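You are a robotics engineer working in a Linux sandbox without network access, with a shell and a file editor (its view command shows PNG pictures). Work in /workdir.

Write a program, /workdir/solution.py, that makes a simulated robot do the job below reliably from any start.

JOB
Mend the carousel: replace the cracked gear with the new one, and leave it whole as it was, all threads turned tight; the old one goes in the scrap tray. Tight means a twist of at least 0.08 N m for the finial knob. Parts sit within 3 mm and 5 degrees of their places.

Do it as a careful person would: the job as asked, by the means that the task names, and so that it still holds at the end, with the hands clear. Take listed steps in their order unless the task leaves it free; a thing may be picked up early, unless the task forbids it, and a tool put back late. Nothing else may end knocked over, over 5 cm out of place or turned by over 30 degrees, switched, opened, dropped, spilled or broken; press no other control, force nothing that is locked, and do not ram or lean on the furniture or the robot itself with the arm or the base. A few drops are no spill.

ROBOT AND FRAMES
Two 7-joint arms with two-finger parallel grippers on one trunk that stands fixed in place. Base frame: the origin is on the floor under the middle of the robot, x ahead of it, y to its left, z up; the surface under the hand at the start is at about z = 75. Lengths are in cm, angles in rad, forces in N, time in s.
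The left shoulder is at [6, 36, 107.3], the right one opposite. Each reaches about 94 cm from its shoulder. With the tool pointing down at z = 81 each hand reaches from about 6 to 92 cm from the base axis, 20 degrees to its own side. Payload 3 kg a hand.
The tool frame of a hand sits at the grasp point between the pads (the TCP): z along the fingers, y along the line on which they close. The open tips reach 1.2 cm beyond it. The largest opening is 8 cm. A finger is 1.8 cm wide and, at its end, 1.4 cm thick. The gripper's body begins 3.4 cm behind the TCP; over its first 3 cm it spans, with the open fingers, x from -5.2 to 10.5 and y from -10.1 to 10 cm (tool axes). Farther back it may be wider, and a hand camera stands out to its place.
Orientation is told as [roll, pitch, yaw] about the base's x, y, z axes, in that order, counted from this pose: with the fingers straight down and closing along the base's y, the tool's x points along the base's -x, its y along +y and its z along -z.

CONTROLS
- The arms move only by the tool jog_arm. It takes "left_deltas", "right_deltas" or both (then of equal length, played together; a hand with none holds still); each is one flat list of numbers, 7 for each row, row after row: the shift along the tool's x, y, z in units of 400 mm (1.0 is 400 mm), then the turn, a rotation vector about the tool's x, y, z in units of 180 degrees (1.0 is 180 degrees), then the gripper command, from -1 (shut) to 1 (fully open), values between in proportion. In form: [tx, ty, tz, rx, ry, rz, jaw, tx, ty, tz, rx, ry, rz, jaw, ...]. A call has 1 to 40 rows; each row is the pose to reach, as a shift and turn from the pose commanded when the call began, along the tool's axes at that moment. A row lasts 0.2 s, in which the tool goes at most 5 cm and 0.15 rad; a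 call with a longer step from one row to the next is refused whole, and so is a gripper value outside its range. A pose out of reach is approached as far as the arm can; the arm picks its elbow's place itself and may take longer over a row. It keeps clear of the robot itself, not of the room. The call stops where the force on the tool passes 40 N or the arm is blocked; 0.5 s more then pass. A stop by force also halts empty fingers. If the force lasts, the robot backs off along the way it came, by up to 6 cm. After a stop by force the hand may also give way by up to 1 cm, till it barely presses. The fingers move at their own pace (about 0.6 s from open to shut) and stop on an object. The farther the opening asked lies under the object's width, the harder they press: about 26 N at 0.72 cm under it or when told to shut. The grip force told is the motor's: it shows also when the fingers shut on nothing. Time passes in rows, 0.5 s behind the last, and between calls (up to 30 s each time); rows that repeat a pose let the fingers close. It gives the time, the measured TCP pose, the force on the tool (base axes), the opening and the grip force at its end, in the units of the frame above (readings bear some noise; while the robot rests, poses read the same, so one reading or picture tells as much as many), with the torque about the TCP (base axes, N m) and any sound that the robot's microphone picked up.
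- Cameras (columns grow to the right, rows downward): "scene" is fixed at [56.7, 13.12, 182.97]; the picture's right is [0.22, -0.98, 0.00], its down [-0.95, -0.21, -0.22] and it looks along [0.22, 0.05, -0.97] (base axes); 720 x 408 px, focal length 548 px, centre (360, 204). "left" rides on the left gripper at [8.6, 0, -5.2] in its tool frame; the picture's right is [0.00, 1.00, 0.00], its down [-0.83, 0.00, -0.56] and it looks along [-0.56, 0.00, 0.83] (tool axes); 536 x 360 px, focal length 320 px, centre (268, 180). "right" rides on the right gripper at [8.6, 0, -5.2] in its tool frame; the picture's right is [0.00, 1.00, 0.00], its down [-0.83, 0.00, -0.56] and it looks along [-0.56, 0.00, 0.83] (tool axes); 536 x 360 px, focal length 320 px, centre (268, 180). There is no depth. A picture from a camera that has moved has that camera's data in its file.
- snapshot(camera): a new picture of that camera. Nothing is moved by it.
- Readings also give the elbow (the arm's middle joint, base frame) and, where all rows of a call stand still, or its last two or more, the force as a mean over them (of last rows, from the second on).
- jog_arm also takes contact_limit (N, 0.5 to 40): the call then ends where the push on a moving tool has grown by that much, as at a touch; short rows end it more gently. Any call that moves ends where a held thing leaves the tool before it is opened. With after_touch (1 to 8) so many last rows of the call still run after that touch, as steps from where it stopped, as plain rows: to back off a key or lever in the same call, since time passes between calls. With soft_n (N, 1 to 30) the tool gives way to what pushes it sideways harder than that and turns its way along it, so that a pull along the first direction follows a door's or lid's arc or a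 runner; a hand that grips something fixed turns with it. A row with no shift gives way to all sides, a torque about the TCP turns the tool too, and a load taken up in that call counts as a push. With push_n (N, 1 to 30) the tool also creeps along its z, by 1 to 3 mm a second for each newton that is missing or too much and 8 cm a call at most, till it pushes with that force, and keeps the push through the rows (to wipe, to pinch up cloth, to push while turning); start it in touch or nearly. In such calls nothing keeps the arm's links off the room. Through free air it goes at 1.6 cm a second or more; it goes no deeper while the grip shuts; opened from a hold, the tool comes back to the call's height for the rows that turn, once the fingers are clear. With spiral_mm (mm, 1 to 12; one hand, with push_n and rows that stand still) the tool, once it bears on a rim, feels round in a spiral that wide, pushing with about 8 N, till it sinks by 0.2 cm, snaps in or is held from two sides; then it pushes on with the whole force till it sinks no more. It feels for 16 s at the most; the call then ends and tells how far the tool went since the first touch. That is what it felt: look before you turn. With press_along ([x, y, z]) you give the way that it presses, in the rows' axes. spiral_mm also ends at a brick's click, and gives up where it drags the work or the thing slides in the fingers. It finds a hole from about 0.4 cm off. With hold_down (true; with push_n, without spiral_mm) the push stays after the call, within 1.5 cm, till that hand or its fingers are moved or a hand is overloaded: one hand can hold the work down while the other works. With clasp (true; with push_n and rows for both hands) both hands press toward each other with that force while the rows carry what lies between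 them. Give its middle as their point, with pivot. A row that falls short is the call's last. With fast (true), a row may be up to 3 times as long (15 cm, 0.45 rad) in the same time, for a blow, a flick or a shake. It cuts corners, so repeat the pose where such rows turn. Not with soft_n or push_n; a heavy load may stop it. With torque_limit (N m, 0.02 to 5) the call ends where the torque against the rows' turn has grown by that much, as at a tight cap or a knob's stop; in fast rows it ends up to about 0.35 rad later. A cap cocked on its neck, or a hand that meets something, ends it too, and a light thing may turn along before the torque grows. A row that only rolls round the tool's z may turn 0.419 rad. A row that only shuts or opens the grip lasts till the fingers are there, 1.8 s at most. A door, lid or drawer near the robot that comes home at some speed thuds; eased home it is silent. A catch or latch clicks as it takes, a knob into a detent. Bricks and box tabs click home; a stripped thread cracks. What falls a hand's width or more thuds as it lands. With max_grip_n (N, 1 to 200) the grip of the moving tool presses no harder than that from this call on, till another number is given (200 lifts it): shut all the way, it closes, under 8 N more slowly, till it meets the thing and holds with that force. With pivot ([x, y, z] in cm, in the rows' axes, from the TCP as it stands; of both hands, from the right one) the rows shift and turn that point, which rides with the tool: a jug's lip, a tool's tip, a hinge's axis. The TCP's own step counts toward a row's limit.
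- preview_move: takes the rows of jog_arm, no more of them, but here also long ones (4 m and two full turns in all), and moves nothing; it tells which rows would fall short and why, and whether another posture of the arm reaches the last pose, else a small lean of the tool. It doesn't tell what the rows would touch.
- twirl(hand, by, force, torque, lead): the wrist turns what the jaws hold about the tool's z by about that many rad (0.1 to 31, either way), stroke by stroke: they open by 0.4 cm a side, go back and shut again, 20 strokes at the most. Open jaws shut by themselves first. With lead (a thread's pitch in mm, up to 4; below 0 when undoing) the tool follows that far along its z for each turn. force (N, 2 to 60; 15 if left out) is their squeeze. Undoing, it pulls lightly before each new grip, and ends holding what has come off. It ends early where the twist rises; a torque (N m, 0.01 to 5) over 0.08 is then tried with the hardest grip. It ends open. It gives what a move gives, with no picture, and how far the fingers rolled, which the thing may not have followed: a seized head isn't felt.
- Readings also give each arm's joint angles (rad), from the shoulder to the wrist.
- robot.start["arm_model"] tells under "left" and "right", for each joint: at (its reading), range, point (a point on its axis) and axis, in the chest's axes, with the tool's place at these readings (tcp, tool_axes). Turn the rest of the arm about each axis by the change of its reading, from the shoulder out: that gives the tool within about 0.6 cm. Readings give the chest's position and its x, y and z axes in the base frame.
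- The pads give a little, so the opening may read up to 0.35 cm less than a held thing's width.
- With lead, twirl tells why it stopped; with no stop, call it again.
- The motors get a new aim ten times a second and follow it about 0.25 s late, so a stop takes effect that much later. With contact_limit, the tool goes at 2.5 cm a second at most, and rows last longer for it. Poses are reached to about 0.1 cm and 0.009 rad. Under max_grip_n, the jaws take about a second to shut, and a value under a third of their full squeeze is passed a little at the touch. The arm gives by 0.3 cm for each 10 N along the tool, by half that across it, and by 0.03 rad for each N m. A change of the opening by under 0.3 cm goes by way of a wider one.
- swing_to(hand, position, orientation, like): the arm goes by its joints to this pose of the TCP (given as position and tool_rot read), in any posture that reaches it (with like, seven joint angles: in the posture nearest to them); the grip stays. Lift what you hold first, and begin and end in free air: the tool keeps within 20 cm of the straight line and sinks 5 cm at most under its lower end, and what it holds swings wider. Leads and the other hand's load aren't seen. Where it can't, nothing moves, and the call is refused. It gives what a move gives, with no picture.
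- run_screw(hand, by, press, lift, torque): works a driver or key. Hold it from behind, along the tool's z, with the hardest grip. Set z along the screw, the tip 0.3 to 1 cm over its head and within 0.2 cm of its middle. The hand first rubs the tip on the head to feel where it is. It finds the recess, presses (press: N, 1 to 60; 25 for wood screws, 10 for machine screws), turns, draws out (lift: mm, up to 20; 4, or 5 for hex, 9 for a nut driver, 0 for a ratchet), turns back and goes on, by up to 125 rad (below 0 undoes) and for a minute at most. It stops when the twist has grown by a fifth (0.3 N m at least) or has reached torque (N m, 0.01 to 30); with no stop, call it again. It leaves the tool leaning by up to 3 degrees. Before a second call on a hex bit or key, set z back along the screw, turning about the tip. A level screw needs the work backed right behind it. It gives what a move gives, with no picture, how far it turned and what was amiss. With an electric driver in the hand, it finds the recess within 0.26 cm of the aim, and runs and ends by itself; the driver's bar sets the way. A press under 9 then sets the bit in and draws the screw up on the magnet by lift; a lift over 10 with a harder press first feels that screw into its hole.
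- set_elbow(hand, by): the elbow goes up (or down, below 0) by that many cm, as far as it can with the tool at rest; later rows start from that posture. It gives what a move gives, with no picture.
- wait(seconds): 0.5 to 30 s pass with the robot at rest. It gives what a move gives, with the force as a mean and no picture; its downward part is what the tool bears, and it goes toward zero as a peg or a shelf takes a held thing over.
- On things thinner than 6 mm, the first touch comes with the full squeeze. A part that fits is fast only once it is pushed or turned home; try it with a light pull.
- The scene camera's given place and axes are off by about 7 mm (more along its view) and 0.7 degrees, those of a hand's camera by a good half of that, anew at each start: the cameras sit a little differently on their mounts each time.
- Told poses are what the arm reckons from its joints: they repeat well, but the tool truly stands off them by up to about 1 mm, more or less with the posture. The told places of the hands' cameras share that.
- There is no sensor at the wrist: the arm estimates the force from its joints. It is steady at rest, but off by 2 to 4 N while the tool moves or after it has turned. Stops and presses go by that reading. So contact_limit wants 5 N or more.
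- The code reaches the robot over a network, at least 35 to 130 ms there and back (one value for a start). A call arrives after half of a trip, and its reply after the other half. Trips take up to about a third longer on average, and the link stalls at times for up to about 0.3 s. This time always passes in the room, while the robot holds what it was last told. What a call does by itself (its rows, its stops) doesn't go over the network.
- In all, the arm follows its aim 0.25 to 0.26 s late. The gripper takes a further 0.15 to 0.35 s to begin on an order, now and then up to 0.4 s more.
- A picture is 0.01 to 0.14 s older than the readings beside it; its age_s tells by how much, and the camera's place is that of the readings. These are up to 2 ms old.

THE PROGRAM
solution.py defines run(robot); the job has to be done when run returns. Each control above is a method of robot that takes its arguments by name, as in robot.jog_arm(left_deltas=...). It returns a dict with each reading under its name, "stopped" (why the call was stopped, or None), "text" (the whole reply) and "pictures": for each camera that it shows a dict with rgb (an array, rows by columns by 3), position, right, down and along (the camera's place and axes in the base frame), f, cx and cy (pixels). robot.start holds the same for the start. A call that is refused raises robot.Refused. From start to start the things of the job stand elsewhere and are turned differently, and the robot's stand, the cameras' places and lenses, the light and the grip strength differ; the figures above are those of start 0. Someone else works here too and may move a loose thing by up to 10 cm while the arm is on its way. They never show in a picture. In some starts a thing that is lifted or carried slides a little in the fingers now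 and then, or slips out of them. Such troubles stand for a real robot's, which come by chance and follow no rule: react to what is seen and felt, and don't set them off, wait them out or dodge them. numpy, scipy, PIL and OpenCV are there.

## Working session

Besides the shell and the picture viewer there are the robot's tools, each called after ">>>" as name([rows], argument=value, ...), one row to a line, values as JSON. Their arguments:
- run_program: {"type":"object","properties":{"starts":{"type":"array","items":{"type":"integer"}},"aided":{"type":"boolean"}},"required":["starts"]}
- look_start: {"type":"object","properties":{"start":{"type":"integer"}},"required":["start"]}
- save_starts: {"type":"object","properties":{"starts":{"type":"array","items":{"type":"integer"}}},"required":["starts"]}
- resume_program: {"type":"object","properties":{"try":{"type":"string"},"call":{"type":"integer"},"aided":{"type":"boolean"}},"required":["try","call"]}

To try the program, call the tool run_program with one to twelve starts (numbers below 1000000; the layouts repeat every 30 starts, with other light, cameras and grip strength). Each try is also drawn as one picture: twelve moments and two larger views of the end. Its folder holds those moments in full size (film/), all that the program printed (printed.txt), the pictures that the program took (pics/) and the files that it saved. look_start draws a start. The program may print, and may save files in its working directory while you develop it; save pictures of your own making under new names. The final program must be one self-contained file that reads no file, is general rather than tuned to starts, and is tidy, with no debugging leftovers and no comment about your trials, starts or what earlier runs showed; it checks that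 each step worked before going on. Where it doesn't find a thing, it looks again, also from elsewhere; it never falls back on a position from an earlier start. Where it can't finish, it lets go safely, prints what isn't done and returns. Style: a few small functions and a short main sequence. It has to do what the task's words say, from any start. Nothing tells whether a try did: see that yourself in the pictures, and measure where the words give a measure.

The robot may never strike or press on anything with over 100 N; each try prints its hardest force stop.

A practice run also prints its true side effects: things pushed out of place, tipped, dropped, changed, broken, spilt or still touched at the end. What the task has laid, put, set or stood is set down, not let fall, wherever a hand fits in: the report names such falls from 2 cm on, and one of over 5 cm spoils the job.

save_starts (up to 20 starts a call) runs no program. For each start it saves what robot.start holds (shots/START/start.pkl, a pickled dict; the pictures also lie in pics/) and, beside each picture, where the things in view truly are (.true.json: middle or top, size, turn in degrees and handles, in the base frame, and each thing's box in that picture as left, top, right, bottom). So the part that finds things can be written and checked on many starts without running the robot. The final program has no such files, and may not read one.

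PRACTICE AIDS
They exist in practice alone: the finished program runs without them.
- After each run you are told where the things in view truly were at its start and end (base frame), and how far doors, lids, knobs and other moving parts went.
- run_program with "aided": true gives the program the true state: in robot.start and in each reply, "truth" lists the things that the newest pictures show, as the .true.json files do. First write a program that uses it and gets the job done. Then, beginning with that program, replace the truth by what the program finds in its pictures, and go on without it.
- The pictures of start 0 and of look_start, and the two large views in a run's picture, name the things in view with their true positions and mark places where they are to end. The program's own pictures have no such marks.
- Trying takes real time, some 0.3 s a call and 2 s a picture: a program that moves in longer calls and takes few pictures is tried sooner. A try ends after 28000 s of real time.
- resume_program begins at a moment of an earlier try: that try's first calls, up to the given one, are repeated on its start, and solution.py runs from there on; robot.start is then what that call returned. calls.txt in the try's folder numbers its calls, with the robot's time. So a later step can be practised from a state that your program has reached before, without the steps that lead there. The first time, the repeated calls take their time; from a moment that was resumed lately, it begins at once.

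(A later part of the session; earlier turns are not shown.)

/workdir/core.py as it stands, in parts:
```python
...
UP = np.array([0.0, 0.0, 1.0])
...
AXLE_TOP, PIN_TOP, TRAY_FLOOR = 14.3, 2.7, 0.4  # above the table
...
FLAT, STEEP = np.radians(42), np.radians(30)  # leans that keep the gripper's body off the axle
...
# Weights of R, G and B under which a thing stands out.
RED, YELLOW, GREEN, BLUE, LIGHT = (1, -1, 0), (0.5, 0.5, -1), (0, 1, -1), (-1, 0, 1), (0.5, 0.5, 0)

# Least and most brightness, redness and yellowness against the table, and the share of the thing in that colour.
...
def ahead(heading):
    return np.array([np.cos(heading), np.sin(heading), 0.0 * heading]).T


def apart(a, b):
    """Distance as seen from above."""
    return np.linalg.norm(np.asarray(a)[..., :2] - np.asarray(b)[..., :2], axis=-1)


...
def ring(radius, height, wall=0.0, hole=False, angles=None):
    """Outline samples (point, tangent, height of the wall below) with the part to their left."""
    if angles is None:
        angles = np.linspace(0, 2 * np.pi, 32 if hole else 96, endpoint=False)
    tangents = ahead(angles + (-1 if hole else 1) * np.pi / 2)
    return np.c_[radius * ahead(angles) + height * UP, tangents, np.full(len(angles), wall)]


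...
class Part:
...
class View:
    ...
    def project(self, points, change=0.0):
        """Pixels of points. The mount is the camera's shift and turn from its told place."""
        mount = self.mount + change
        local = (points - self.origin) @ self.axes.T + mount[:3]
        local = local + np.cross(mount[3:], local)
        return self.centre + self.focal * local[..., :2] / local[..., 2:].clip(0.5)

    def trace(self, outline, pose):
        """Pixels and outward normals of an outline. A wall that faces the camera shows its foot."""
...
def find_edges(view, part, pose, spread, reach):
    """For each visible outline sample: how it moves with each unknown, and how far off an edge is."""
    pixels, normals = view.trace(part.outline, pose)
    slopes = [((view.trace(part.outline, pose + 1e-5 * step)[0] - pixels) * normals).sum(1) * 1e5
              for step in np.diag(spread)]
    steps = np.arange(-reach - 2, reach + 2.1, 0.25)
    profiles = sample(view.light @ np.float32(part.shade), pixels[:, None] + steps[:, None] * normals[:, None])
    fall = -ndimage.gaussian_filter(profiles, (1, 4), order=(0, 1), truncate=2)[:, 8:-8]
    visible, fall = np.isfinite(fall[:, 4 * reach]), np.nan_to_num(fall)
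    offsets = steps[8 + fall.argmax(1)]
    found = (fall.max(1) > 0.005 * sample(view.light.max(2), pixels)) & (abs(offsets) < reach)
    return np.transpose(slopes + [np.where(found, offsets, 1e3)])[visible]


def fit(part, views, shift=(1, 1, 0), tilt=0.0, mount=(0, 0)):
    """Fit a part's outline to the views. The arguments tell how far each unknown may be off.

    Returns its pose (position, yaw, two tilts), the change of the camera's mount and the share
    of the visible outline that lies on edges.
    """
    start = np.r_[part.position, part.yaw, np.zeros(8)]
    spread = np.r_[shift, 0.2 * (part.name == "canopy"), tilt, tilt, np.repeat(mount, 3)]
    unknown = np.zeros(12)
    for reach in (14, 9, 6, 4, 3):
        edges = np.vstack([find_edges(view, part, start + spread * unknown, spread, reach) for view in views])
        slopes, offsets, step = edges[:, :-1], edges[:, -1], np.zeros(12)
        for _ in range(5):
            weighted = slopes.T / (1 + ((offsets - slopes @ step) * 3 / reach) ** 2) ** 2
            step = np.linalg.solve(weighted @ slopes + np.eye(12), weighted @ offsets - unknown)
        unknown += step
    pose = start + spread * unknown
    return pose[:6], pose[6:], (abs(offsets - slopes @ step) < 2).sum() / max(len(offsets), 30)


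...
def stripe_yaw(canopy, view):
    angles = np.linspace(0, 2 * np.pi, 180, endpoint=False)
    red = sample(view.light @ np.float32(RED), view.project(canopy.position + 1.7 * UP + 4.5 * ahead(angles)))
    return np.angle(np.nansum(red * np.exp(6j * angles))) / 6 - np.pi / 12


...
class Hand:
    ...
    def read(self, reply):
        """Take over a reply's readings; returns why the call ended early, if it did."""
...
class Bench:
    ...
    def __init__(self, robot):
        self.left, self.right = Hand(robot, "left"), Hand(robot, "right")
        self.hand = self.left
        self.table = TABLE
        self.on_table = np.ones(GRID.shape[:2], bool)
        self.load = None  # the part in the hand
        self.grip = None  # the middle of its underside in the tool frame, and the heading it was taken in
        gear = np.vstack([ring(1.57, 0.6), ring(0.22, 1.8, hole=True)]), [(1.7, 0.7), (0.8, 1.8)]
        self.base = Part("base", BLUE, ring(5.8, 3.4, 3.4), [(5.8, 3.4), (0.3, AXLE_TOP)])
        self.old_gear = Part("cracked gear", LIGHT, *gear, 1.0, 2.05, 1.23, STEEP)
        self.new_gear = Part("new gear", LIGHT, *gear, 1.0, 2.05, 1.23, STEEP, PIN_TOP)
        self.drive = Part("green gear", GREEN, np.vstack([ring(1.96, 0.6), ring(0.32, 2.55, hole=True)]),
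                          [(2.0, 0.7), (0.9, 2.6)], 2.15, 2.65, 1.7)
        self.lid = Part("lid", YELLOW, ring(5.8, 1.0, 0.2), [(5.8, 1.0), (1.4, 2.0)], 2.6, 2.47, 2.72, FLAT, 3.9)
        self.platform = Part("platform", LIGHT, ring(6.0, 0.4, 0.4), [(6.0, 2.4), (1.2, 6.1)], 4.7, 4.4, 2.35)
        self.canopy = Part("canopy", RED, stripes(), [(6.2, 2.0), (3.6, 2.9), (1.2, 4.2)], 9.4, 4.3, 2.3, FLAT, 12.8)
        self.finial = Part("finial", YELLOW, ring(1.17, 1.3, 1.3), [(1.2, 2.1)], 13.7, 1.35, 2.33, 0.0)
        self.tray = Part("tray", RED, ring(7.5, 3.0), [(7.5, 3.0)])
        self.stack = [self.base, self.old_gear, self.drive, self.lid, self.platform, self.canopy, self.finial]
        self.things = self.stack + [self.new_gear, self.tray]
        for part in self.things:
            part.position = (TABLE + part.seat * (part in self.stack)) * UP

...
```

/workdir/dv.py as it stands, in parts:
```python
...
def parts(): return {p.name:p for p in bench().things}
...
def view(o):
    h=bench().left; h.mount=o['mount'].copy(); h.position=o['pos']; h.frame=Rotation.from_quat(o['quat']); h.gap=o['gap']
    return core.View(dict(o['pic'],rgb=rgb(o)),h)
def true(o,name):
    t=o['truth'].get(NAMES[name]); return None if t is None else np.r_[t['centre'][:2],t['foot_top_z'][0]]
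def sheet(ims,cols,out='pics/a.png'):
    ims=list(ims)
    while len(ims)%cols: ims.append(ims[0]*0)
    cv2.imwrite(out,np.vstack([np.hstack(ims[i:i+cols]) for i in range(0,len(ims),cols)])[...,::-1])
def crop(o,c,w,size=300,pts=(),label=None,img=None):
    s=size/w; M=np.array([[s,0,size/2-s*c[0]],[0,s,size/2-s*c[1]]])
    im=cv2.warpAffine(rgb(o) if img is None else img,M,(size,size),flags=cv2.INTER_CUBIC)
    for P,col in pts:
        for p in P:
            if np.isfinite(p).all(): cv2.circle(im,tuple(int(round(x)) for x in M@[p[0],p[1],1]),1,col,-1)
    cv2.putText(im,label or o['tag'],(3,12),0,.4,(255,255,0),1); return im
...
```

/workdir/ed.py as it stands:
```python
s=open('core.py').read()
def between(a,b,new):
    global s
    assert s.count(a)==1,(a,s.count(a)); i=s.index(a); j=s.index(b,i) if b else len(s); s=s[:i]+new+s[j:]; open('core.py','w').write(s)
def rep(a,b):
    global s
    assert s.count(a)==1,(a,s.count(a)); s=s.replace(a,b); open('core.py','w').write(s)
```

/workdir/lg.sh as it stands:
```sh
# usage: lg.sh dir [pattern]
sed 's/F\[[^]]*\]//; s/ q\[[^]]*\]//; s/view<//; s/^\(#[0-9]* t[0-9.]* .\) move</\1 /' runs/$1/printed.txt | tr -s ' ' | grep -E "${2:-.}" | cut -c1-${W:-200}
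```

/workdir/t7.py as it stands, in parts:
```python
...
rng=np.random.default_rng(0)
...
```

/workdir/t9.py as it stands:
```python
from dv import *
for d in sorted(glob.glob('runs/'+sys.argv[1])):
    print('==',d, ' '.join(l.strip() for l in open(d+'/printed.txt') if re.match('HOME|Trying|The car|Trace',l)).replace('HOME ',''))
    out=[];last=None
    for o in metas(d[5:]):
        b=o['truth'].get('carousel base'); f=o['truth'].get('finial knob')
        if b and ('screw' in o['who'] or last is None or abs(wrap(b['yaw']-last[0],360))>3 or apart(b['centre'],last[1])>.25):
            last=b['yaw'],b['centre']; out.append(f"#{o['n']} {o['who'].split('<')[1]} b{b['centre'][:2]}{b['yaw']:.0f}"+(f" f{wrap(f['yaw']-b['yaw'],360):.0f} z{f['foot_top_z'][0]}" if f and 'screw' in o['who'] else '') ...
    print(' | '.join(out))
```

```bash
cd /workdir; for d in runs/029_*; do echo == $d; grep -E "^(Trying|Stopped|The car|Trace)" $d/printed.txt; grep TOUCH $d/printed.txt | awk '{printf "%s %s, ", substr($2,1,3),$3}'; echo; done; W=170 bash lg.sh 029_start1 | head -75 | tail -62
```

```text
== runs/029_start1
Stopped because no hand reaches the cracked gear. Not done: scrapping the cracked gear, rebuilding the carousel with the new gear, tightening the finial.
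set 0.19, set -0.0, set -0.02, set 0.01, set 0.01, 
== runs/029_start2
Trying again: the fingers are empty.
Stopped because row 1 steps farther than a row can; nothing moved. Not done: tightening the finial.
set 0.28, set -0.03, set -0.04, set 0.03, set -0.02, set 0.05, put -0.0, pre -0.09, put 0.01, pre -0.11, put -0.05, pre -0.13, put 0.01, pre -0.01, put 0.03, pre -0.1, scr -0.01, 
== runs/029_start5
Trying again: the finial has moved.
Stopped because the finial cannot be found. Not done: rebuilding the carousel with the new gear, tightening the finial.
set 0.01, set -0.07, set -0.05, set -0.02, set 0.28, set 0.02, set -0.02, put 0.04, pre 0.08, put -0.0, pre 0.02, put -0.03, pre -0.06, put 0.04, pre 0.01, put 0.1, pre 0.03, 
== runs/029_start8
Trying again: the finial does not run down its thread.
Trying again: the finial does not run down its thread.
Trying again: the finial does not run down its thread.
Trying again: the finial does not run down its thread.
Trying again: the finial does not run down its thread.
Trying again: the finial does not run down its thread.
Stopped because no hand reaches the finial. Not done: rebuilding the carousel with the new gear, tightening the finial.
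set 0.03, set -0.02, set -0.02, set 0.02, set -0.01, set 0.01, put -0.0, pre 0.08, put 0.01, pre 0.04, put -0.01, pre 0.01, put 0.02, pre 0.05, put 0.04, pre 0.04, scr -0.01, scr 0.09, scr 0.08, scr 0.0, scr -0.03, scr 0.08, 
 fit canopy [84.83 21.87 84.4 ] d [ 0.83 -0.13 0. ] ang [-1.9 0. 0. ] share 1.00 err [ 0.03 -0.23]
#18 t26.7 l travel<look<calibrate p[ 81.61 19.64 104.05] gap 8.0 g0.0 
#20 snap look<calibrate<survey canopy true [84.8, 22.1] foot 84.4 y-122 t0 | base true [84.8, 22.1] foot 75.0 y-122 t0
#21 t29.9 l travel<look<calibrate p[81.59 19.64 93.57] gap 8.0 g0.1 
#23 snap look<calibrate<survey canopy true [84.8, 22.1] foot 84.4 y-122 t0 | base true [84.8, 22.1] foot 75.0 y-122 t0
#24 t33.6 l travel<calibrate<survey p[83.84 22.02 93.49] gap 8.0 g0.1 
#26 snap calibrate<survey canopy true [84.8, 22.1] foot 84.4 y-122 t0 | base true [84.8, 22.1] foot 75.0 y-122 t0
#27 t39.1 l travel<calibrate<survey p[83.87 22.07 93.53] gap 8.0 g0.0 
#28 t43.6 l travel<calibrate<survey p[83.88 22.04 93.58] gap 8.0 g0.0 
#30 snap calibrate<survey canopy true [84.8, 22.1] foot 84.4 y-122 t0 | base true [84.8, 22.1] foot 75.0 y-122 t0
#31 t48.1 l travel<calibrate<survey p[83.82 22.07 93.51] gap 8.0 g0.0 
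#33 snap calibrate<survey canopy true [84.8, 22.1] foot 84.4 y-122 t0 | base true [84.8, 22.1] foot 75.0 y-122 t0
#34 t52.7 l travel<calibrate<survey p[83.82 22.02 93.52] gap 8.0 g0.1 
#36 snap calibrate<survey canopy true [84.8, 22.1] foot 84.4 y-122 t0 | base true [84.8, 22.1] foot 75.0 y-122 t0
 fit canopy [84.79 21.99 84.34] d [-0.04 0.12 -0.06] ang [-1.9 0. 0. ] share 0.94 err [-0.01 -0.11] mount [ 0.13 0.01 -0.11] [ 0.01 -0.02 0.1 ]
#37 t57.4 l travel<look<confirm p[76.18 -2.71 93.47] gap 8.0 g0.0 
#39 snap look<confirm<locate tray true [80.1, -1.4] foot 75.0 y-72 t0 | base true [84.8, 22.1] foot 75.0 y-122 t0
 sight tray [[80.0, -1.5]] max 1.01
#40 t62.4 l travel<look<confirm p[69.05 40.83 93.46] gap 8.0 g0.0 
#42 snap look<confirm<locate new gear true [71.6, 44.0] foot 75.0 y-139 t0 | base true [84.8, 22.1] foot 75.0 y-122 t0
 sight new gear [[71.5, 44.0], [95.0, 37.5]] max 1.28
 fit new gear [71.65 43.8 74.94] d [ 0.15 -0.2 0. ] ang [0. 0. 0.] share 1.00 err [ 0.05 -0.2 ]
#43 t65.9 l travel<look<confirm p[81.5 19.74 93.38] gap 8.0 g0.0 
#45 snap look<confirm<locate canopy true [84.8, 22.1] foot 84.4 y-122 t0 | base true [84.8, 22.1] foot 75.0 y-122 t0
 sight canopy [[85.0, 22.0]] max 0.80
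 fit canopy [84.78 21.99 84.34] d [-0.22 -0.01 0. ] ang [-1.9 0. 0. ] share 1.00 err [-0.02 -0.11]
#46 t69.3 l travel<grasp<handle p[84.8 21.96 93.47] gap 3.85 g0.2 
#47 t70.2 l grasp<handle<take_apart p[84.77 21.96 93.35] gap 3.85 g0.0 
#49 snap grasp<handle<take_apart finial true [84.8, 22.1] foot 88.7 y-122 t0 | base true [84.8, 22.1] foot 75.0 y-122 t0
 fit canopy [84.76 21.96 84.34] d [-0.01 -0.02 0. ] ang [-2. 0. 0.] share 0.88 err [-0.04 -0.14]
#50 t74.0 l grasp<handle<take_apart p[84.77 21.93 89.95] gap 3.85 g0.2 
#51 t75.4 l jaws<grasp<handle<take_apart p[84.75 21.98 89.97] gap 2.33 g40.7 
#52 t76.7 l jaws<unscrew<carry<set_down p[84.78 21.89 89.97] gap 3.43 g0.0 
#53 t77.9 l roll<face<unscrew<carry p[84.75 21.9 90.04] gap 3.43 g0.0 
#54 t79.2 l jaws<stroke<unscrew<carry p[84.8 21.98 90. ] gap 2.3 g40.9 
#55 t80.0 l roll<stroke<unscrew<carry p[84.82 22.02 89.99] gap 2.3 g40.6 
#56 t83.3 l roll<stroke<unscrew<carry p[84.8 21.72 90.1 ] gap 2.3 g40.9 
#57 t85.1 l jaws<stroke<unscrew<carry p[84.8 21.7 90.1] gap 3.4 g0.1 
#58 t88.5 l roll<stroke<unscrew<carry p[84.81 21.94 89.91] gap 3.4 g0.0 
#59 t90.0 l jaws<stroke<unscrew<carry p[84.78 21.85 89.89] gap 2.34 g40.8 
#60 t90.8 l roll<stroke<unscrew<carry p[84.75 21.85 89.88] gap 2.34 g40.9 
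#61 t94.3 l roll<stroke<unscrew<carry p[84.81 22.11 89.96] gap 2.34 g41.1 
#62 t96.5 l jaws<stroke<unscrew<carry p[84.81 22.12 89.96] gap 3.44 g0.1 
#63 t99.9 l roll<stroke<unscrew<carry p[84.74 21.91 90.06] gap 3.44 g0.0 
#64 t101.2 l jaws<stroke<unscrew<carry p[84.81 21.95 89.97] gap 2.28 g40.7 
#65 t102.0 l roll<stroke<unscrew<carry p[84.83 21.95 89.97] gap 2.28 g41.2 
#66 t105.3 l roll<stroke<unscrew<carry p[84.76 21.79 90.05] gap 2.28 g41.4 
#67 t107.1 l jaws<stroke<unscrew<carry p[84.77 21.77 90.05] gap 3.38 g0.1 
#68 t110.5 l roll<stroke<unscrew<carry p[84.79 21.89 90.09] gap 3.38 g0.0 
#69 t111.9 l jaws<stroke<unscrew<carry p[84.77 21.85 90.16] gap 2.32 g41.2 
#70 t112.7 l roll<stroke<unscrew<carry p[84.75 21.83 90.15] gap 2.32 g41.0 
#71 t116.0 l roll<stroke<unscrew<carry p[84.91 22.1 90.21] gap 2.32 g41.0 
#72 t117.8 l jaws<stroke<unscrew<carry p[84.92 22.11 90.2 ] gap 3.42 g0.0 
#73 t121.4 l roll<stroke<unscrew<carry p[84.76 21.94 90.24] gap 3.42 g0.0 
#74 t122.8 l jaws<stroke<unscrew<carry p[84.78 21.99 90.22] gap 2.34 g41.3 
#75 t123.5 l roll<stroke<unscrew<carry p[84.82 22. 90.21] gap 2.34 g40.9 
#76 t126.9 l roll<stroke<unscrew<carry p[84.82 21.85 90.31] gap 2.34 g41.3 
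#77 t128.8 l jaws<stroke<unscrew<carry p[84.82 21.82 90.3 ] gap 3.44 g0.0 
#78 t132.4 l roll<stroke<unscrew<carry p[84.8 21.91 90.23] gap 3.44 g0.0 
#79 t133.8 l jaws<stroke<unscrew<carry p[84.81 21.88 90.21] gap 2.32 g40.9 
#80 t134.5 l roll<stroke<unscrew<carry p[84.77 21.86 90.21] gap 2.32 g40.9 
#81 t138.0 l roll<stroke<unscrew<carry p[84.82 22.15 90.32] gap 2.31 g40.8 
```

```bash
cd /workdir && for d in runs/026_* runs/029_*; do stat -c '%y %n' $d/printed.txt; done; python3 t9.py '029_*' | cut -c1-900; echo; W=250 bash lg.sh 029_start2 | tail -42 | cut -c1-200
```

```text
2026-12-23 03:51:45.859663838 +0000 runs/026_start12/printed.txt
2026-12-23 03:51:24.167968133 +0000 runs/026_start14/printed.txt
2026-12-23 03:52:25.178967497 +0000 runs/026_start19/printed.txt
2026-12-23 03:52:12.907671897 +0000 runs/026_start2/printed.txt
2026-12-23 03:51:57.954344091 +0000 runs/026_start23/printed.txt
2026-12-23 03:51:50.742996437 +0000 runs/026_start3/printed.txt
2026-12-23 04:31:48.582236731 +0000 runs/029_start1/printed.txt
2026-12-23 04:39:40.211307951 +0000 runs/029_start2/printed.txt
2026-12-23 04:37:11.346222236 +0000 runs/029_start5/printed.txt
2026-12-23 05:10:24.190132739 +0000 runs/029_start8/printed.txt
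== runs/029_start1 
#5 look b[84.8, 22.1]-122 | #107 look b[85.0, 21.8]-86
== runs/029_start2 Trying again: the fingers are empty.
#5 look b[69.0, 5.4]-135 | #107 look b[69.0, 5.2]-119 | #381 screw b[68.9, 5.0]-117 f142 z92.2
== runs/029_start5 Trying again: the finial has moved.
#5 look b[78.7, 18.8]-96 | #195 look b[78.5, 19.0]-96 | #335 look b[78.3, 19.2]-97 | #359 look b[78.3, 18.9]-95
== runs/029_start8 Trying again: the finial does not run down its thread. Trying again: the finial does not run down its thread. Trying again: the finial does not run down its thread. Trying again: the finial does not run down its thread. Trying again: the finial does not run down its thread. Trying again: the finial does not run down its thread.
#5 look b[75.4, 0.6]-152 | #238 look b[75.1, 0.5]-152 | #358 screw b[75.1, 0.5]-152 f166 z92.2 | #453 screw b[75.2, 0.3]-152 f109 z92.1 | #551 screw b[75.2, 0.2]-151 f160 z92.1 | #588 look b[75.1, 0.1]-155 | #650 screw b[75.0, -0.1]-152 f-142 z92.2 | #745 screw b[74.9, -0.4]-144 f149 z92.2 | #778 look b[74.8, -0.5]-153 | #840 screw b[74.6, -0.7]-138 f80 z92.1 | #876 look b[74.2, -1.0]-146

#391 t762.7 l roll<stroke<screw<handle p[68.84 4.85 90.55] gap 3.43 g0.1 
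#392 t764.5 l jaws<stroke<screw<handle p[68.86 4.83 90.55] gap 2.34 g10.6 
#393 t765.4 l roll<stroke<screw<handle p[68.86 4.83 90.55] gap 2.34 g10.8 
#394 t768.8 l roll<stroke<screw<handle p[68.89 4.85 90.48] gap 2.34 g10.6 
#395 t770.2 l jaws<stroke<screw<handle p[68.9 4.85 90.37] gap 3.46 g0.0 
#396 t773.6 l roll<stroke<screw<handle p[68.85 4.85 90.51] gap 3.46 g0.1 
#397 t775.4 l jaws<stroke<screw<handle p[68.84 4.82 90.52] gap 2.37 g10.2 
#398 t776.2 l roll<stroke<screw<handle p[68.84 4.82 90.52] gap 2.37 g9.8 
#399 t779.6 l roll<stroke<screw<handle p[68.89 4.83 90.43] gap 2.34 g10.0 
#400 t781.2 l jaws<stroke<screw<handle p[68.82 4.88 90.23] gap 3.46 g0.0 
#401 t784.6 l roll<stroke<screw<handle p[68.83 4.86 90.44] gap 3.46 g0.0 
#402 t786.5 l jaws<stroke<screw<handle p[68.84 4.81 90.48] gap 2.34 g10.4 
#403 t787.3 l roll<stroke<screw<handle p[68.84 4.81 90.48] gap 2.34 g10.8 
#404 t790.7 l roll<stroke<screw<handle p[68.88 4.83 90.36] gap 2.34 g10.1 
#405 t792.1 l jaws<stroke<screw<handle p[68.89 4.84 90.2 ] gap 3.46 g0.1 
#406 t795.5 l roll<stroke<screw<handle p[68.86 4.92 90.38] gap 3.46 g0.1 
#407 t797.5 l jaws<stroke<screw<handle p[68.88 4.87 90.42] gap 2.37 g11.2 
#408 t798.3 l roll<stroke<screw<handle p[68.88 4.87 90.42] gap 2.37 g11.4 
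#409 t801.7 l roll<stroke<screw<handle p[68.87 4.86 90.3 ] gap 2.37 g10.9 
#410 t803.6 l jaws<stroke<screw<handle p[68.87 4.86 90.3 ] gap 3.46 g0.0 
#411 t807.0 l roll<stroke<screw<handle p[68.87 4.87 90.08] gap 3.46 g0.1 
#412 t867.0 l twirl<screw<handle<rebuild p[68.9 4.87 89.93] gap 3.77 g0.0 STOP the twist at the wrist rose to the torque asked for ['fingers rolled: 9.39', 'strokes: 9']
#413 t868.6 l jaws<release<screw<handle p[68.9 4.86 89.92] gap 3.56 g0.2 
#414 t869.8 l roll<face<tighten p[68.89 4.87 89.95] gap 3.56 g0.1 
#416 snap tighten finial true [68.9, 4.8] foot 88.7 y153 t0 | base true [68.9, 4.8] foot 75.0 y-117 t0
 fit canopy [68.87 4.73 84.43] d [ 0. -0.15 0. ] ang [1.2 0. 0. ] share 0.84 err [-0.03 -0.07]
#417 t872.5 l jaws<stroke<tighten p[68.91 4.86 89.95] gap 2.31 g27.8 
#418 t873.4 l roll<stroke<tighten p[68.91 4.86 89.95] gap 2.31 g28.0 
#419 t874.2 l roll<stroke<tighten p[68.91 4.86 89.95] gap 2.31 g27.5 
#420 t875.9 l jaws<stroke<tighten p[68.91 4.86 89.94] gap 3.41 g0.0 
#421 t876.7 l roll<stroke<tighten p[68.85 4.82 89.79] gap 3.41 g0.1 
#423 snap tighten finial true [68.9, 4.8] foot 88.7 y142 t0 | base true [68.9, 4.8] foot 75.0 y-117 t0
 fit canopy [68.85 4.74 84.43] d [-0.02 0.01 0. ] ang [1.2 0. 0. ] share 0.88 err [-0.05 -0.06]
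#424 t879.2 l jaws<stroke<tighten p[68.85 4.83 89.78] gap 2.34 g27.6 
#425 t880.0 l roll<stroke<tighten p[68.85 4.83 89.78] gap 2.34 g28.0 
#426 t880.8 l roll<stroke<tighten p[68.86 4.84 89.78] gap 2.34 g27.7 
#427 t882.6 l jaws<stroke<tighten p[68.85 4.84 89.77] gap 3.43 g0.0 
#428 REFUSED roll<stroke<tighten row 1 steps farther than a row can; nothing moved
Stopped because row 1 steps farther than a row can; nothing moved. Not done: tightening the finial.
#429 t883.9 l level<rise<travel p[68.86 4.88 93.55] gap 3.43 g0.1 
#430 t887.4 l travel<rest p[ 51.78 44.02 115.98] gap 3.43 g0.1 
 
```

```bash
cd /workdir && W=420 bash lg.sh 029_start8 'twirl' | head -4;  W=420 bash lg.sh 029_start2 'twirl'; W=170 bash lg.sh 029_start5 | grep -A40 -B6 "finial has moved" | grep -v "travel"
```

```text
#94 t167.6 l twirl<unscrew<carry<set_down p[75.42 0.6 91.24] gap 2.36 g12.7 STOP it has come off its thread and is still held ['fingers rolled: -5.236', 'strokes: 2']
#386 t792.0 l twirl<screw<handle<rebuild p[75.17 0.44 89.99] gap 3.76 g0.1 ['fingers rolled: 9.355', 'strokes: 11']
#446 t904.5 l twirl<unscrew<carry<screw p[75.15 0.34 91.2 ] gap 2.36 g12.2 STOP it has come off its thread and is still held ['fingers rolled: -5.236', 'strokes: 2']
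#481 t1047.4 l twirl<screw<handle<rebuild p[75.22 0.29 90.26] gap 3.74 g0.1 ['fingers rolled: 7.33', 'strokes: 10']
#94 t173.2 l twirl<unscrew<carry<set_down p[68.92 5.26 91.34] gap 2.31 g12.7 STOP it has come off its thread and is still held ['fingers rolled: -5.411', 'strokes: 2']
#412 t867.0 l twirl<screw<handle<rebuild p[68.9 4.87 89.93] gap 3.77 g0.0 STOP the twist at the wrist rose to the torque asked for ['fingers rolled: 9.39', 'strokes: 9']
 sight finial [[68.5, 55.0]] max 1.20
 fit finial [68.08 54.48 75.01] d [-0.42 -0.52 0. ] ang [0. 0. 0.] share 0.45 err [-0.32 -0.72]
#364 t716.4 l grasp<handle<rebuild p[68.1 54.36 79.64] gap 3.82 g0.0 
#366 snap grasp<handle<rebuild finial true [68.4, 55.2] foot 75.0 y-145 t0 | base true [78.3, 18.9] foot 75.0 y-95 t0
 fit finial [67.96 54.1 75.01] d [-0.12 -0.38 0. ] ang [0. 0. 0.] share 0.35 err [-0.44 -1.1 ]
Trying again: the finial has moved.
#367 t719.7 l level<rise<look p[68.05 54.48 93.46] gap 3.82 g0.1 
#370 snap look<confirm<locate canopy true [78.2, 18.9] foot 84.4 y-95 t0 | base true [78.3, 18.9] foot 75.0 y-95 t0
 sight canopy [[78.0, 19.0]] max 0.78
 fit canopy [78.16 18.79 84.41] d [ 0.16 -0.21 0. ] ang [-34.9 0. 0. ] share 1.00 err [-0.04 -0.11]
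#373 snap look<confirm<locate finial true [68.4, 55.2] foot 75.0 y-145 t0 | base true [78.3, 18.9] foot 75.0 y-95 t0
 sight finial [[68.5, 55.0]] max 1.21
 fit finial [68.05 54.46 75.01] d [-0.45 -0.54 0. ] ang [0. 0. 0.] share 0.34 err [-0.35 -0.74]
#376 snap look<locate<handle finial true [68.4, 55.2] foot 75.0 y-145 t0 | base true [78.3, 18.9] foot 75.0 y-95 t0
 sight finial [[68.5, 55.0]] max 1.15
#379 snap look<confirm<locate finial true [68.4, 55.2] foot 75.0 y-145 t0 | base true [78.3, 18.9] foot 75.0 y-95 t0
 sight finial [[68.5, 55.0]] max 1.21
 fit finial [68.04 54.44 75.01] d [-0.46 -0.56 0. ] ang [0. 0. 0.] share 0.31 err [-0.36 -0.76]
#382 snap look<locate<handle finial true [68.4, 55.2] foot 75.0 y-145 t0 | base true [78.3, 18.9] foot 75.0 y-95 t0
 sight finial [[68.5, 55.0]] max 1.11
#385 snap look<confirm<locate finial true [68.4, 55.2] foot 75.0 y-145 t0 | base true [78.3, 18.9] foot 75.0 y-95 t0
 sight finial [[68.5, 55.0]] max 1.22
 fit finial [68. 54.48 75.01] d [-0.5 -0.52 0. ] ang [0. 0. 0.] share 0.38 err [-0.4 -0.72]
#388 snap look<locate<handle finial true [68.4, 55.2] foot 75.0 y-145 t0 | base true [78.3, 18.9] foot 75.0 y-95 t0
 sight finial [] max 0.00
#391 snap look<locate<handle finial true [68.4, 55.2] foot 75.0 y-145 t0 | base true [78.3, 18.9] foot 75.0 y-95 t0
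 sight finial [] max 0.01
#394 snap look<locate<handle finial true [68.4, 55.2] foot 75.0 y-145 t0 | base true [78.3, 18.9] foot 75.0 y-95 t0
 sight finial [[68.5, 55.0]] max 1.07
#397 snap look<confirm<locate finial true [68.4, 55.2] foot 75.0 y-145 t0 | base true [78.3, 18.9] foot 75.0 y-95 t0
 sight finial [[68.5, 55.0]] max 1.20
 fit finial [68.07 54.46 75.01] d [-0.43 -0.54 0. ] ang [0. 0. 0.] share 0.33 err [-0.33 -0.74]
Stopped because the finial cannot be found. Not done: rebuilding the carousel with the new gear, tightening the finial.
 
```

```bash
cd /workdir && cat > t14.py <<'E'
from dv import *
P=parts(); ims=[]
for o in sum((metas(a) for a in sys.argv[1:]),[]):
    if o['part']=='finial' and 'finial' not in o['stack'] and ('confirm' in o['who'] or 'grasp' in o['who'] or 'look<locate' in o['who'] and o['tag']<'027'):
        f=P['finial']; f.position=true(o,'finial'); v=view(o)
        if f.position is None or f.position[2]>76: continue
        pose,_,sh=fit(f,[v]); c=v.project(f.position+UP); w=5*v.focal/np.linalg.norm(v.origin-f.position)
        px,_=v.trace(f.outline,np.r_[pose,np.zeros(6)])
        print(o['tag'],o['who'][:12],pose[:2]-f.position[:2],round(sh,2))
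        ims.append(crop(o,c,w,200,[(px[::4],(255,0,0))]))
sheet(ims[:30],6)
E
python3 t14.py '029_start[25]' '026_*'
```

```text
029_2#369 view<look<co [ 0.02 -0.22] 0.96
029_2#373 view<grasp<h [-0.03 -0.15] 0.81
029_5#362 view<look<co [ 0.05 -0.12] 1.0
029_5#366 view<grasp<h [ 0.01 -0.1 ] 0.83
029_5#373 view<look<co [ 0.07 -0.1 ] 1.0
029_5#379 view<look<co [ 0.07 -0.12] 1.0
029_5#385 view<look<co [ 0.06 -0.14] 1.0
029_5#397 view<look<co [ 0.08 -0.11] 1.0
026_12#340 view<look<lo [ 0.17 -0.13] 1.0
026_12#344 view<grasp<h [ 0.12 -0.07] 0.85
026_14#330 view<look<lo [-0.02  0.07] 1.0
026_14#334 view<grasp<h [0.03 0.11] 0.78
026_19#364 view<look<lo [0.54 0.82] 0.29
026_19#367 view<look<lo [-0.   -0.02] 1.0
026_19#370 view<look<lo [-0.05 -0.04] 1.0
026_19#374 view<grasp<h [-0.06  0.08] 0.81
026_2#347 view<look<lo [ 0.   -0.16] 0.98
026_2#351 view<grasp<h [-0.07 -0.08] 0.79
026_23#353 view<look<lo [ 0.02 -0.15] 1.0
026_23#357 view<grasp<h [ 0.02 -0.05] 0.76
026_3#349 view<look<lo [ 0.09 -0.22] 1.0
026_3#353 view<grasp<h [ 0.06 -0.08] 0.86
```

View /workdir/pics/a.png

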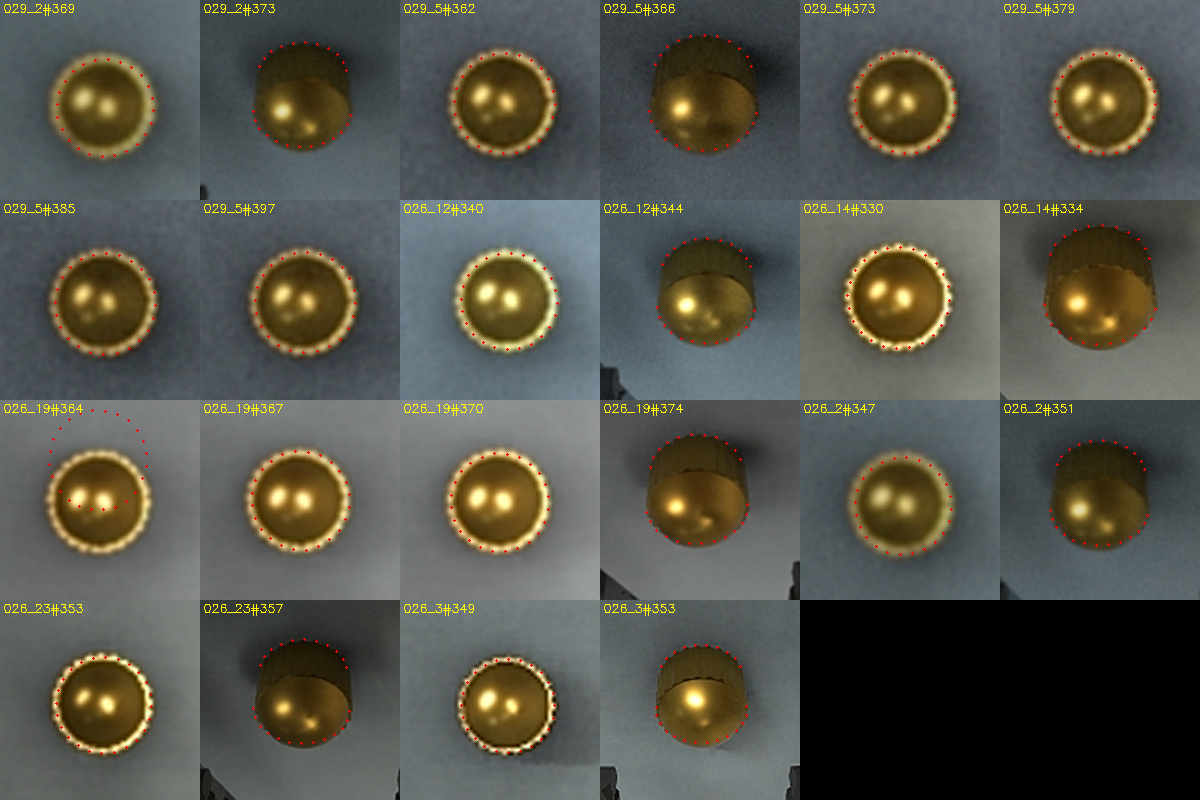

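```bash
cd /workdir && python3 - <<'E'
from ed import *
rep('''    steps = np.arange(-reach - 2, reach + 2.1, 0.25)
''','''    reach = min(reach, int(np.ptp(pixels[:, 0]) / 4.5) + 1)
    steps = np.arange(-reach - 2, reach + 2.1, 0.25)
''')
E
cat > t15.py <<'E'
from dv import *
import collections
P=parts(); S=collections.defaultdict(list); rng=np.random.default_rng(0)
for o in sum((metas(a) for a in sys.argv[2:]),[]):
    n=o['part']
    if n in (None,'tray') or not re.match(sys.argv[1],n) or not o['mount'].any(): continue
    kind='grasp' if 'grasp' in o['who'] else 'look' if 'confirm' in o['who'] or 'look<locate' in o['who'] and o['tag']<'027' else None
    if n=='finial' and n in o['stack']: n='canopy'; kind=kind and kind+'0'
    t=true(o,n)
    if not kind or t is None or apart(t,o['things'][n][0])>3: continue
    p=P[n]; v=view(o); t[2]+=o['table']-75; R=[]
    for k in range(5):
        p.position=t+(k>0)*(0.45 if kind=='look' else 0.25)*ahead(rng.uniform(0,7))
        if n=='canopy': p.yaw=stripe_yaw(p,v)
        pose,_,sh=fit(p,[v]); R.append([*(pose[:2]-t[:2]),sh])
    R=np.array(R); S[n,kind].append([np.hypot(*R[:,:2].T).max(),np.ptp(R[:,:2],axis=0).max(),R[:,2].min()])
    if S[n,kind][-1][1]>.12 or R[:,2].min()<.5: print(o['tag'],n,kind,np.round(S[n,kind][-1],2))
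for k in sorted(S):
    x=np.array(S[k]); print(*k,len(x),'err',np.percentile(x[:,0],[50,100]),'spread',np.percentile(x[:,1],[50,100]),'share',np.percentile(x[:,2],[0,10,50]))
E
time python3 t15.py . '029_*' '026_*'
```

```text
029_1#177 cracked gear look [0.76 0.95 0.46]
026_19#170 cracked gear grasp [0.15 0.13 0.63]
026_23#182 cracked gear grasp [0.18 0.12 0.61]
base look 38 err [0.09 0.19] spread [0.01 0.02] share [0.74 0.86 1.  ]
canopy grasp 19 err [0.12 0.22] spread [0.   0.01] share [0.93 0.99 1.  ]
canopy grasp0 15 err [0.09 0.19] spread [0.   0.01] share [0.73 0.81 0.86]
canopy look 51 err [0.11 0.21] spread [0. 0.] share [0.93 1.   1.  ]
canopy look0 10 err [0.09 0.2 ] spread [0. 0.] share [0.93 0.99 1.  ]
cracked gear grasp 10 err [0.13 0.2 ] spread [0.   0.13] share [0.61 0.61 0.65]
cracked gear look 29 err [0.11 0.76] spread [0.   0.95] share [0.46 0.87 0.99]
finial grasp 9 err [0.1  0.15] spread [0.   0.01] share [0.76 0.76 0.82]
finial look 15 err [0.13 0.24] spread [0.01 0.02] share [0.97 1.   1.  ]
green gear grasp 20 err [0.1  0.25] spread [0.   0.02] share [0.58 0.68 0.81]
green gear look 19 err [0.1  0.16] spread [0. 0.] share [0.92 0.93 0.96]
lid grasp 19 err [0.14 0.22] spread [0. 0.] share [1. 1. 1.]
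lid look 28 err [0.1 0.2] spread [0.   0.01] share [1. 1. 1.]
new gear grasp 11 err [0.12 0.19] spread [0.04 0.08] share [0.52 0.55 0.7 ]
new gear look 16 err [0.12 0.21] spread [0. 0.] share [1. 1. 1.]
platform grasp 19 err [0.12 0.22] spread [0. 0.] share [1. 1. 1.]
platform look 28 err [0.11 0.2 ] spread [0.   0.01] share [1. 1. 1.]
real	2m38.323s
user	2m37.741s
sys	0m0.530s
```

```bash
cd /workdir && cat > t16.py <<'E'
from dv import *
P=parts(); ims=[]
for o in sum((metas(a) for a in sys.argv[2:]),[]):
    n=o['part']
    if n and re.match(sys.argv[1],n) and ('confirm' in o['who'] or 'grasp' in o['who'] or 'look<locate' in o['who'] and o['tag']<'027'):
        f=P[n]; f.position=true(o,n); v=view(o)
        if f.position is None or (n=='cracked gear' and n not in o['stack']) or (n=='new gear' and 'grasp' not in o['who']): continue
        pose,_,sh=fit(f,[v]); c=v.project(f.position+UP); w=6*v.focal/np.linalg.norm(v.origin-f.position)
        px,_=v.trace(f.outline,np.r_[pose,np.zeros(6)])
        ims.append(crop(o,c,w,200,[(px[::4],(255,0,0))],label=o['tag']+' %.2f'%sh))
sheet(ims[:30],6)
E
python3 t16.py 'cracked|new' '029_*' '026_start19' '026_start2*'
```

```text
(no output)
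```

View /workdir/pics/a.png

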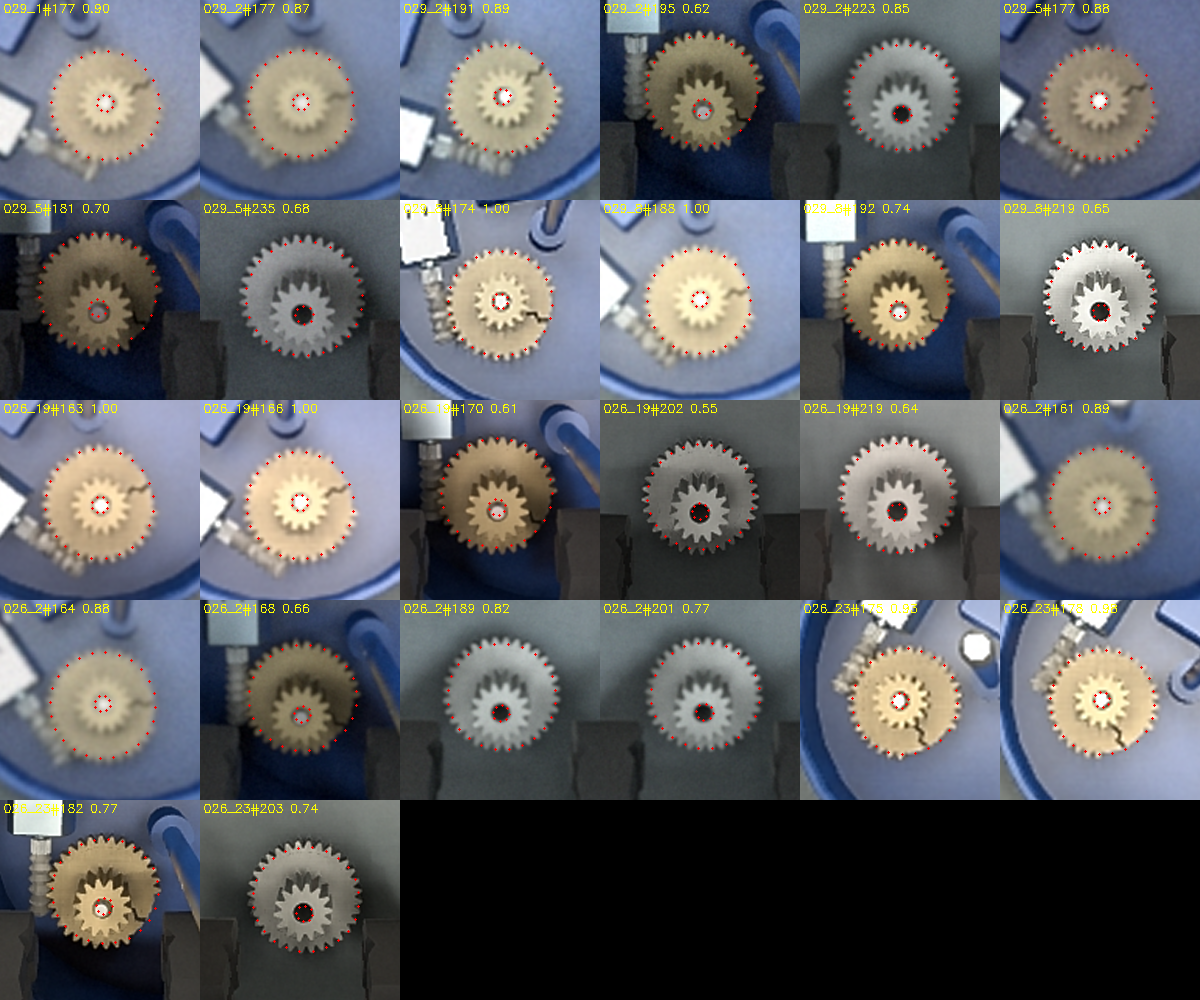

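```bash
cd /workdir && python3 - <<'E'
from ed import *
rep('''        gear = np.vstack([ring(1.57, 0.6), ring(0.22, 1.8, hole=True)]), [(1.7, 0.7), (0.8, 1.8)]
''','')
rep('''Part("cracked gear", LIGHT, *gear, 1.0, 2.05, 1.23, STEEP)''','''Part("cracked gear", BEIGE, ring(1.57, 0.6), [(1.7, 0.7), (0.8, 1.8)], 1.0, 2.05, 1.23, STEEP)''')
rep('''Part("new gear", LIGHT, *gear, 1.0, 2.05, 1.23, STEEP, PIN_TOP)''','''Part("new gear", LIGHT, np.vstack([ring(1.57, 0.6), ring(0.22, 1.8, hole=True)]),
                             [(1.7, 0.7), (0.8, 1.8)], 1.0, 2.05, 1.23, STEEP, PIN_TOP)''')
rep('''RED, YELLOW, GREEN, BLUE, LIGHT = (1, -1, 0), (0.5, 0.5, -1), (0, 1, -1), (-1, 0, 1), (0.5, 0.5, 0)
''','''RED, YELLOW, GREEN, BLUE = (1, -1, 0), (0.5, 0.5, -1), (0, 1, -1), (-1, 0, 1)
BEIGE, LIGHT = (0, 1, -0.7), (0.5, 0.5, 0)
''')
rep("(abs(offsets - slopes @ step) < 2).sum()","(abs(offsets - slopes @ step) < 2.5).sum()")
s=open('t15.py').read()
s=s.replace("for k in range(5):","for k in range(4):").replace("        if n=='canopy': p.yaw","        if k==3: p.position=t+rng.uniform(2,7)*ahead(rng.uniform(0,7))\n        if n=='canopy': p.yaw")
s=s.replace("R=np.array(R); S","F=R.pop(); R=np.array(R); S").replace("R[:,2].min()])\n","R[:,2].min(),F[2]*(np.hypot(*F[:2])>.4)])\n").replace("[0,10,50]))","[0,10,50]),'false',np.percentile(x[:,3],[50,100]))")
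open('t15.py','w').write(s)
E
time python3 t15.py '.*gear|finial' '029_*' '026_*' & python3 t15.py 'base|lid|plat|canopy' '029_*'; wait; cat t7.py
```

```text
base look 14 err [0.07 0.14] spread [0.   0.01] share [1. 1. 1.] false [0.16 0.38]
canopy grasp 7 err [0.12 0.2 ] spread [0.   0.01] share [1. 1. 1.] false [0.17 0.24]
canopy look 27 err [0.1 0.2] spread [0. 0.] share [1. 1. 1.] false [0.17 0.31]
lid grasp 7 err [0.12 0.18] spread [0. 0.] share [1. 1. 1.] false [0.   0.17]
lid look 10 err [0.09 0.17] spread [0.   0.01] share [1. 1. 1.] false [0.08 0.12]
platform grasp 7 err [0.11 0.19] spread [0. 0.] share [1. 1. 1.] false [0.23 0.32]
platform look 10 err [0.1  0.19] spread [0.   0.01] share [1. 1. 1.] false [0.23 0.3 ]
canopy grasp0 15 err [0.09 0.19] spread [0. 0.] share [0.86 0.88 0.9 ] false [0.2  0.27]
canopy look0 10 err [0.09 0.2 ] spread [0. 0.] share [1. 1. 1.] false [0.19 0.33]
cracked gear grasp 10 err [0.14 0.26] spread [0.01 0.06] share [0.7  0.71 0.82] false [0.08 0.27]
cracked gear look 29 err [0.11 0.2 ] spread [0. 0.] share [1. 1. 1.] false [0.19 0.48]
finial grasp 9 err [0.1  0.15] spread [0. 0.] share [0.79 0.82 0.85] false [0.   0.09]
finial look 15 err [0.13 0.24] spread [0.   0.01] share [1. 1. 1.] false [0.04 0.22]
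green gear grasp 20 err [0.1  0.25] spread [0.   0.01] share [0.67 0.79 0.88] false [0.04 0.31]
green gear look 19 err [0.1  0.17] spread [0. 0.] share [0.92 0.93 0.96] false [0.11 0.44]
new gear grasp 11 err [0.12 0.2 ] spread [0.02 0.08] share [0.59 0.67 0.79] false [0.12 0.3 ]
new gear look 16 err [0.12 0.21] spread [0. 0.] share [1. 1. 1.] false [0.17 0.33]
# offline planning check
from dv import *
import time
rng=np.random.default_rng(0)
def setup(d):
    ms=metas(d[5:])[:4]; vs=[view(o) for o in ms]; b=bench()
    T={}
    for o in ms: T.update(o['truth'])
    c=np.array(T['carousel base']['centre'][:2])
    for p in b.stack: p.position=np.r_[c,75+p.seat]
    a=np.radians(T['carousel base']['yaw']-45); b.pin=2.7*ahead(a)+UP; b.old_gear.position=b.base.position+b.pin
    b.new_gear.position=np.r_[T['new gear']['centre'][:2],75]; b.tray.position=np.r_[T['scrap tray']['centre'][:2],75]
    cells=np.fmax.reduce([table_map(v,75.) for v in vs]); clutter=(cells==0)&(cells==1).any(1,keepdims=True)
    for part in b.canopy,b.new_gear,b.tray: clutter&=apart(GRID,part.position)>part.radius+3
    b.to_edge=CELL*ndimage.distance_transform_edt(cells==1); b.to_clutter=CELL*ndimage.distance_transform_edt(~ndimage.binary_opening(clutter,iterations=3))
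    return b
def A(b,h,p,pos):
    for m in (1.5,.8,.3):
        a=b.attitude(h,p,pos,[m])
        if a: return f"{np.degrees(a[1]-h.outward(pos)):.0f}"+('' if m==1.5 else f'/{m}')
    return 'NONE'
if __name__=='__main__':
  for d in sorted(sum((glob.glob('runs/'+a) for a in sys.argv[1:]),[])):
    b=setup(d); out=[]; t0=time.time(); L,Rr=b.left,b.right
    try:
        for p in b.finial,b.canopy,b.platform,b.lid,b.drive:
            a=A(b,L,p,p.position); b.stack.remove(p); p.position=b.free_place(p,[L]); out.append(f"{p.name[:3]} {a}>{p.position[0]:.0f},{p.position[1]:.0f}@{A(b,L,p,p.position)}")
        g=b.old_gear; out.append(f"old {A(b,L,g,g.position)} tray {A(b,L,g,b.tray.position)} R{A(b,Rr,g,b.tray.position)} new {A(b,L,b.new_gear,b.new_gear.position)} R{A(b,Rr,b.new_gear,b.new_gear.position)}")
        out.append(f"relay {b.free_place(g,[L,Rr])[:2]}")
    except Trouble as e: out.append(str(e))
    print(d[5:].replace('start',''),' '.join(out),'%.0fs'%(time.time()-t0))
real	0m53.653s
user	0m53.095s
sys	0m0.247s
```

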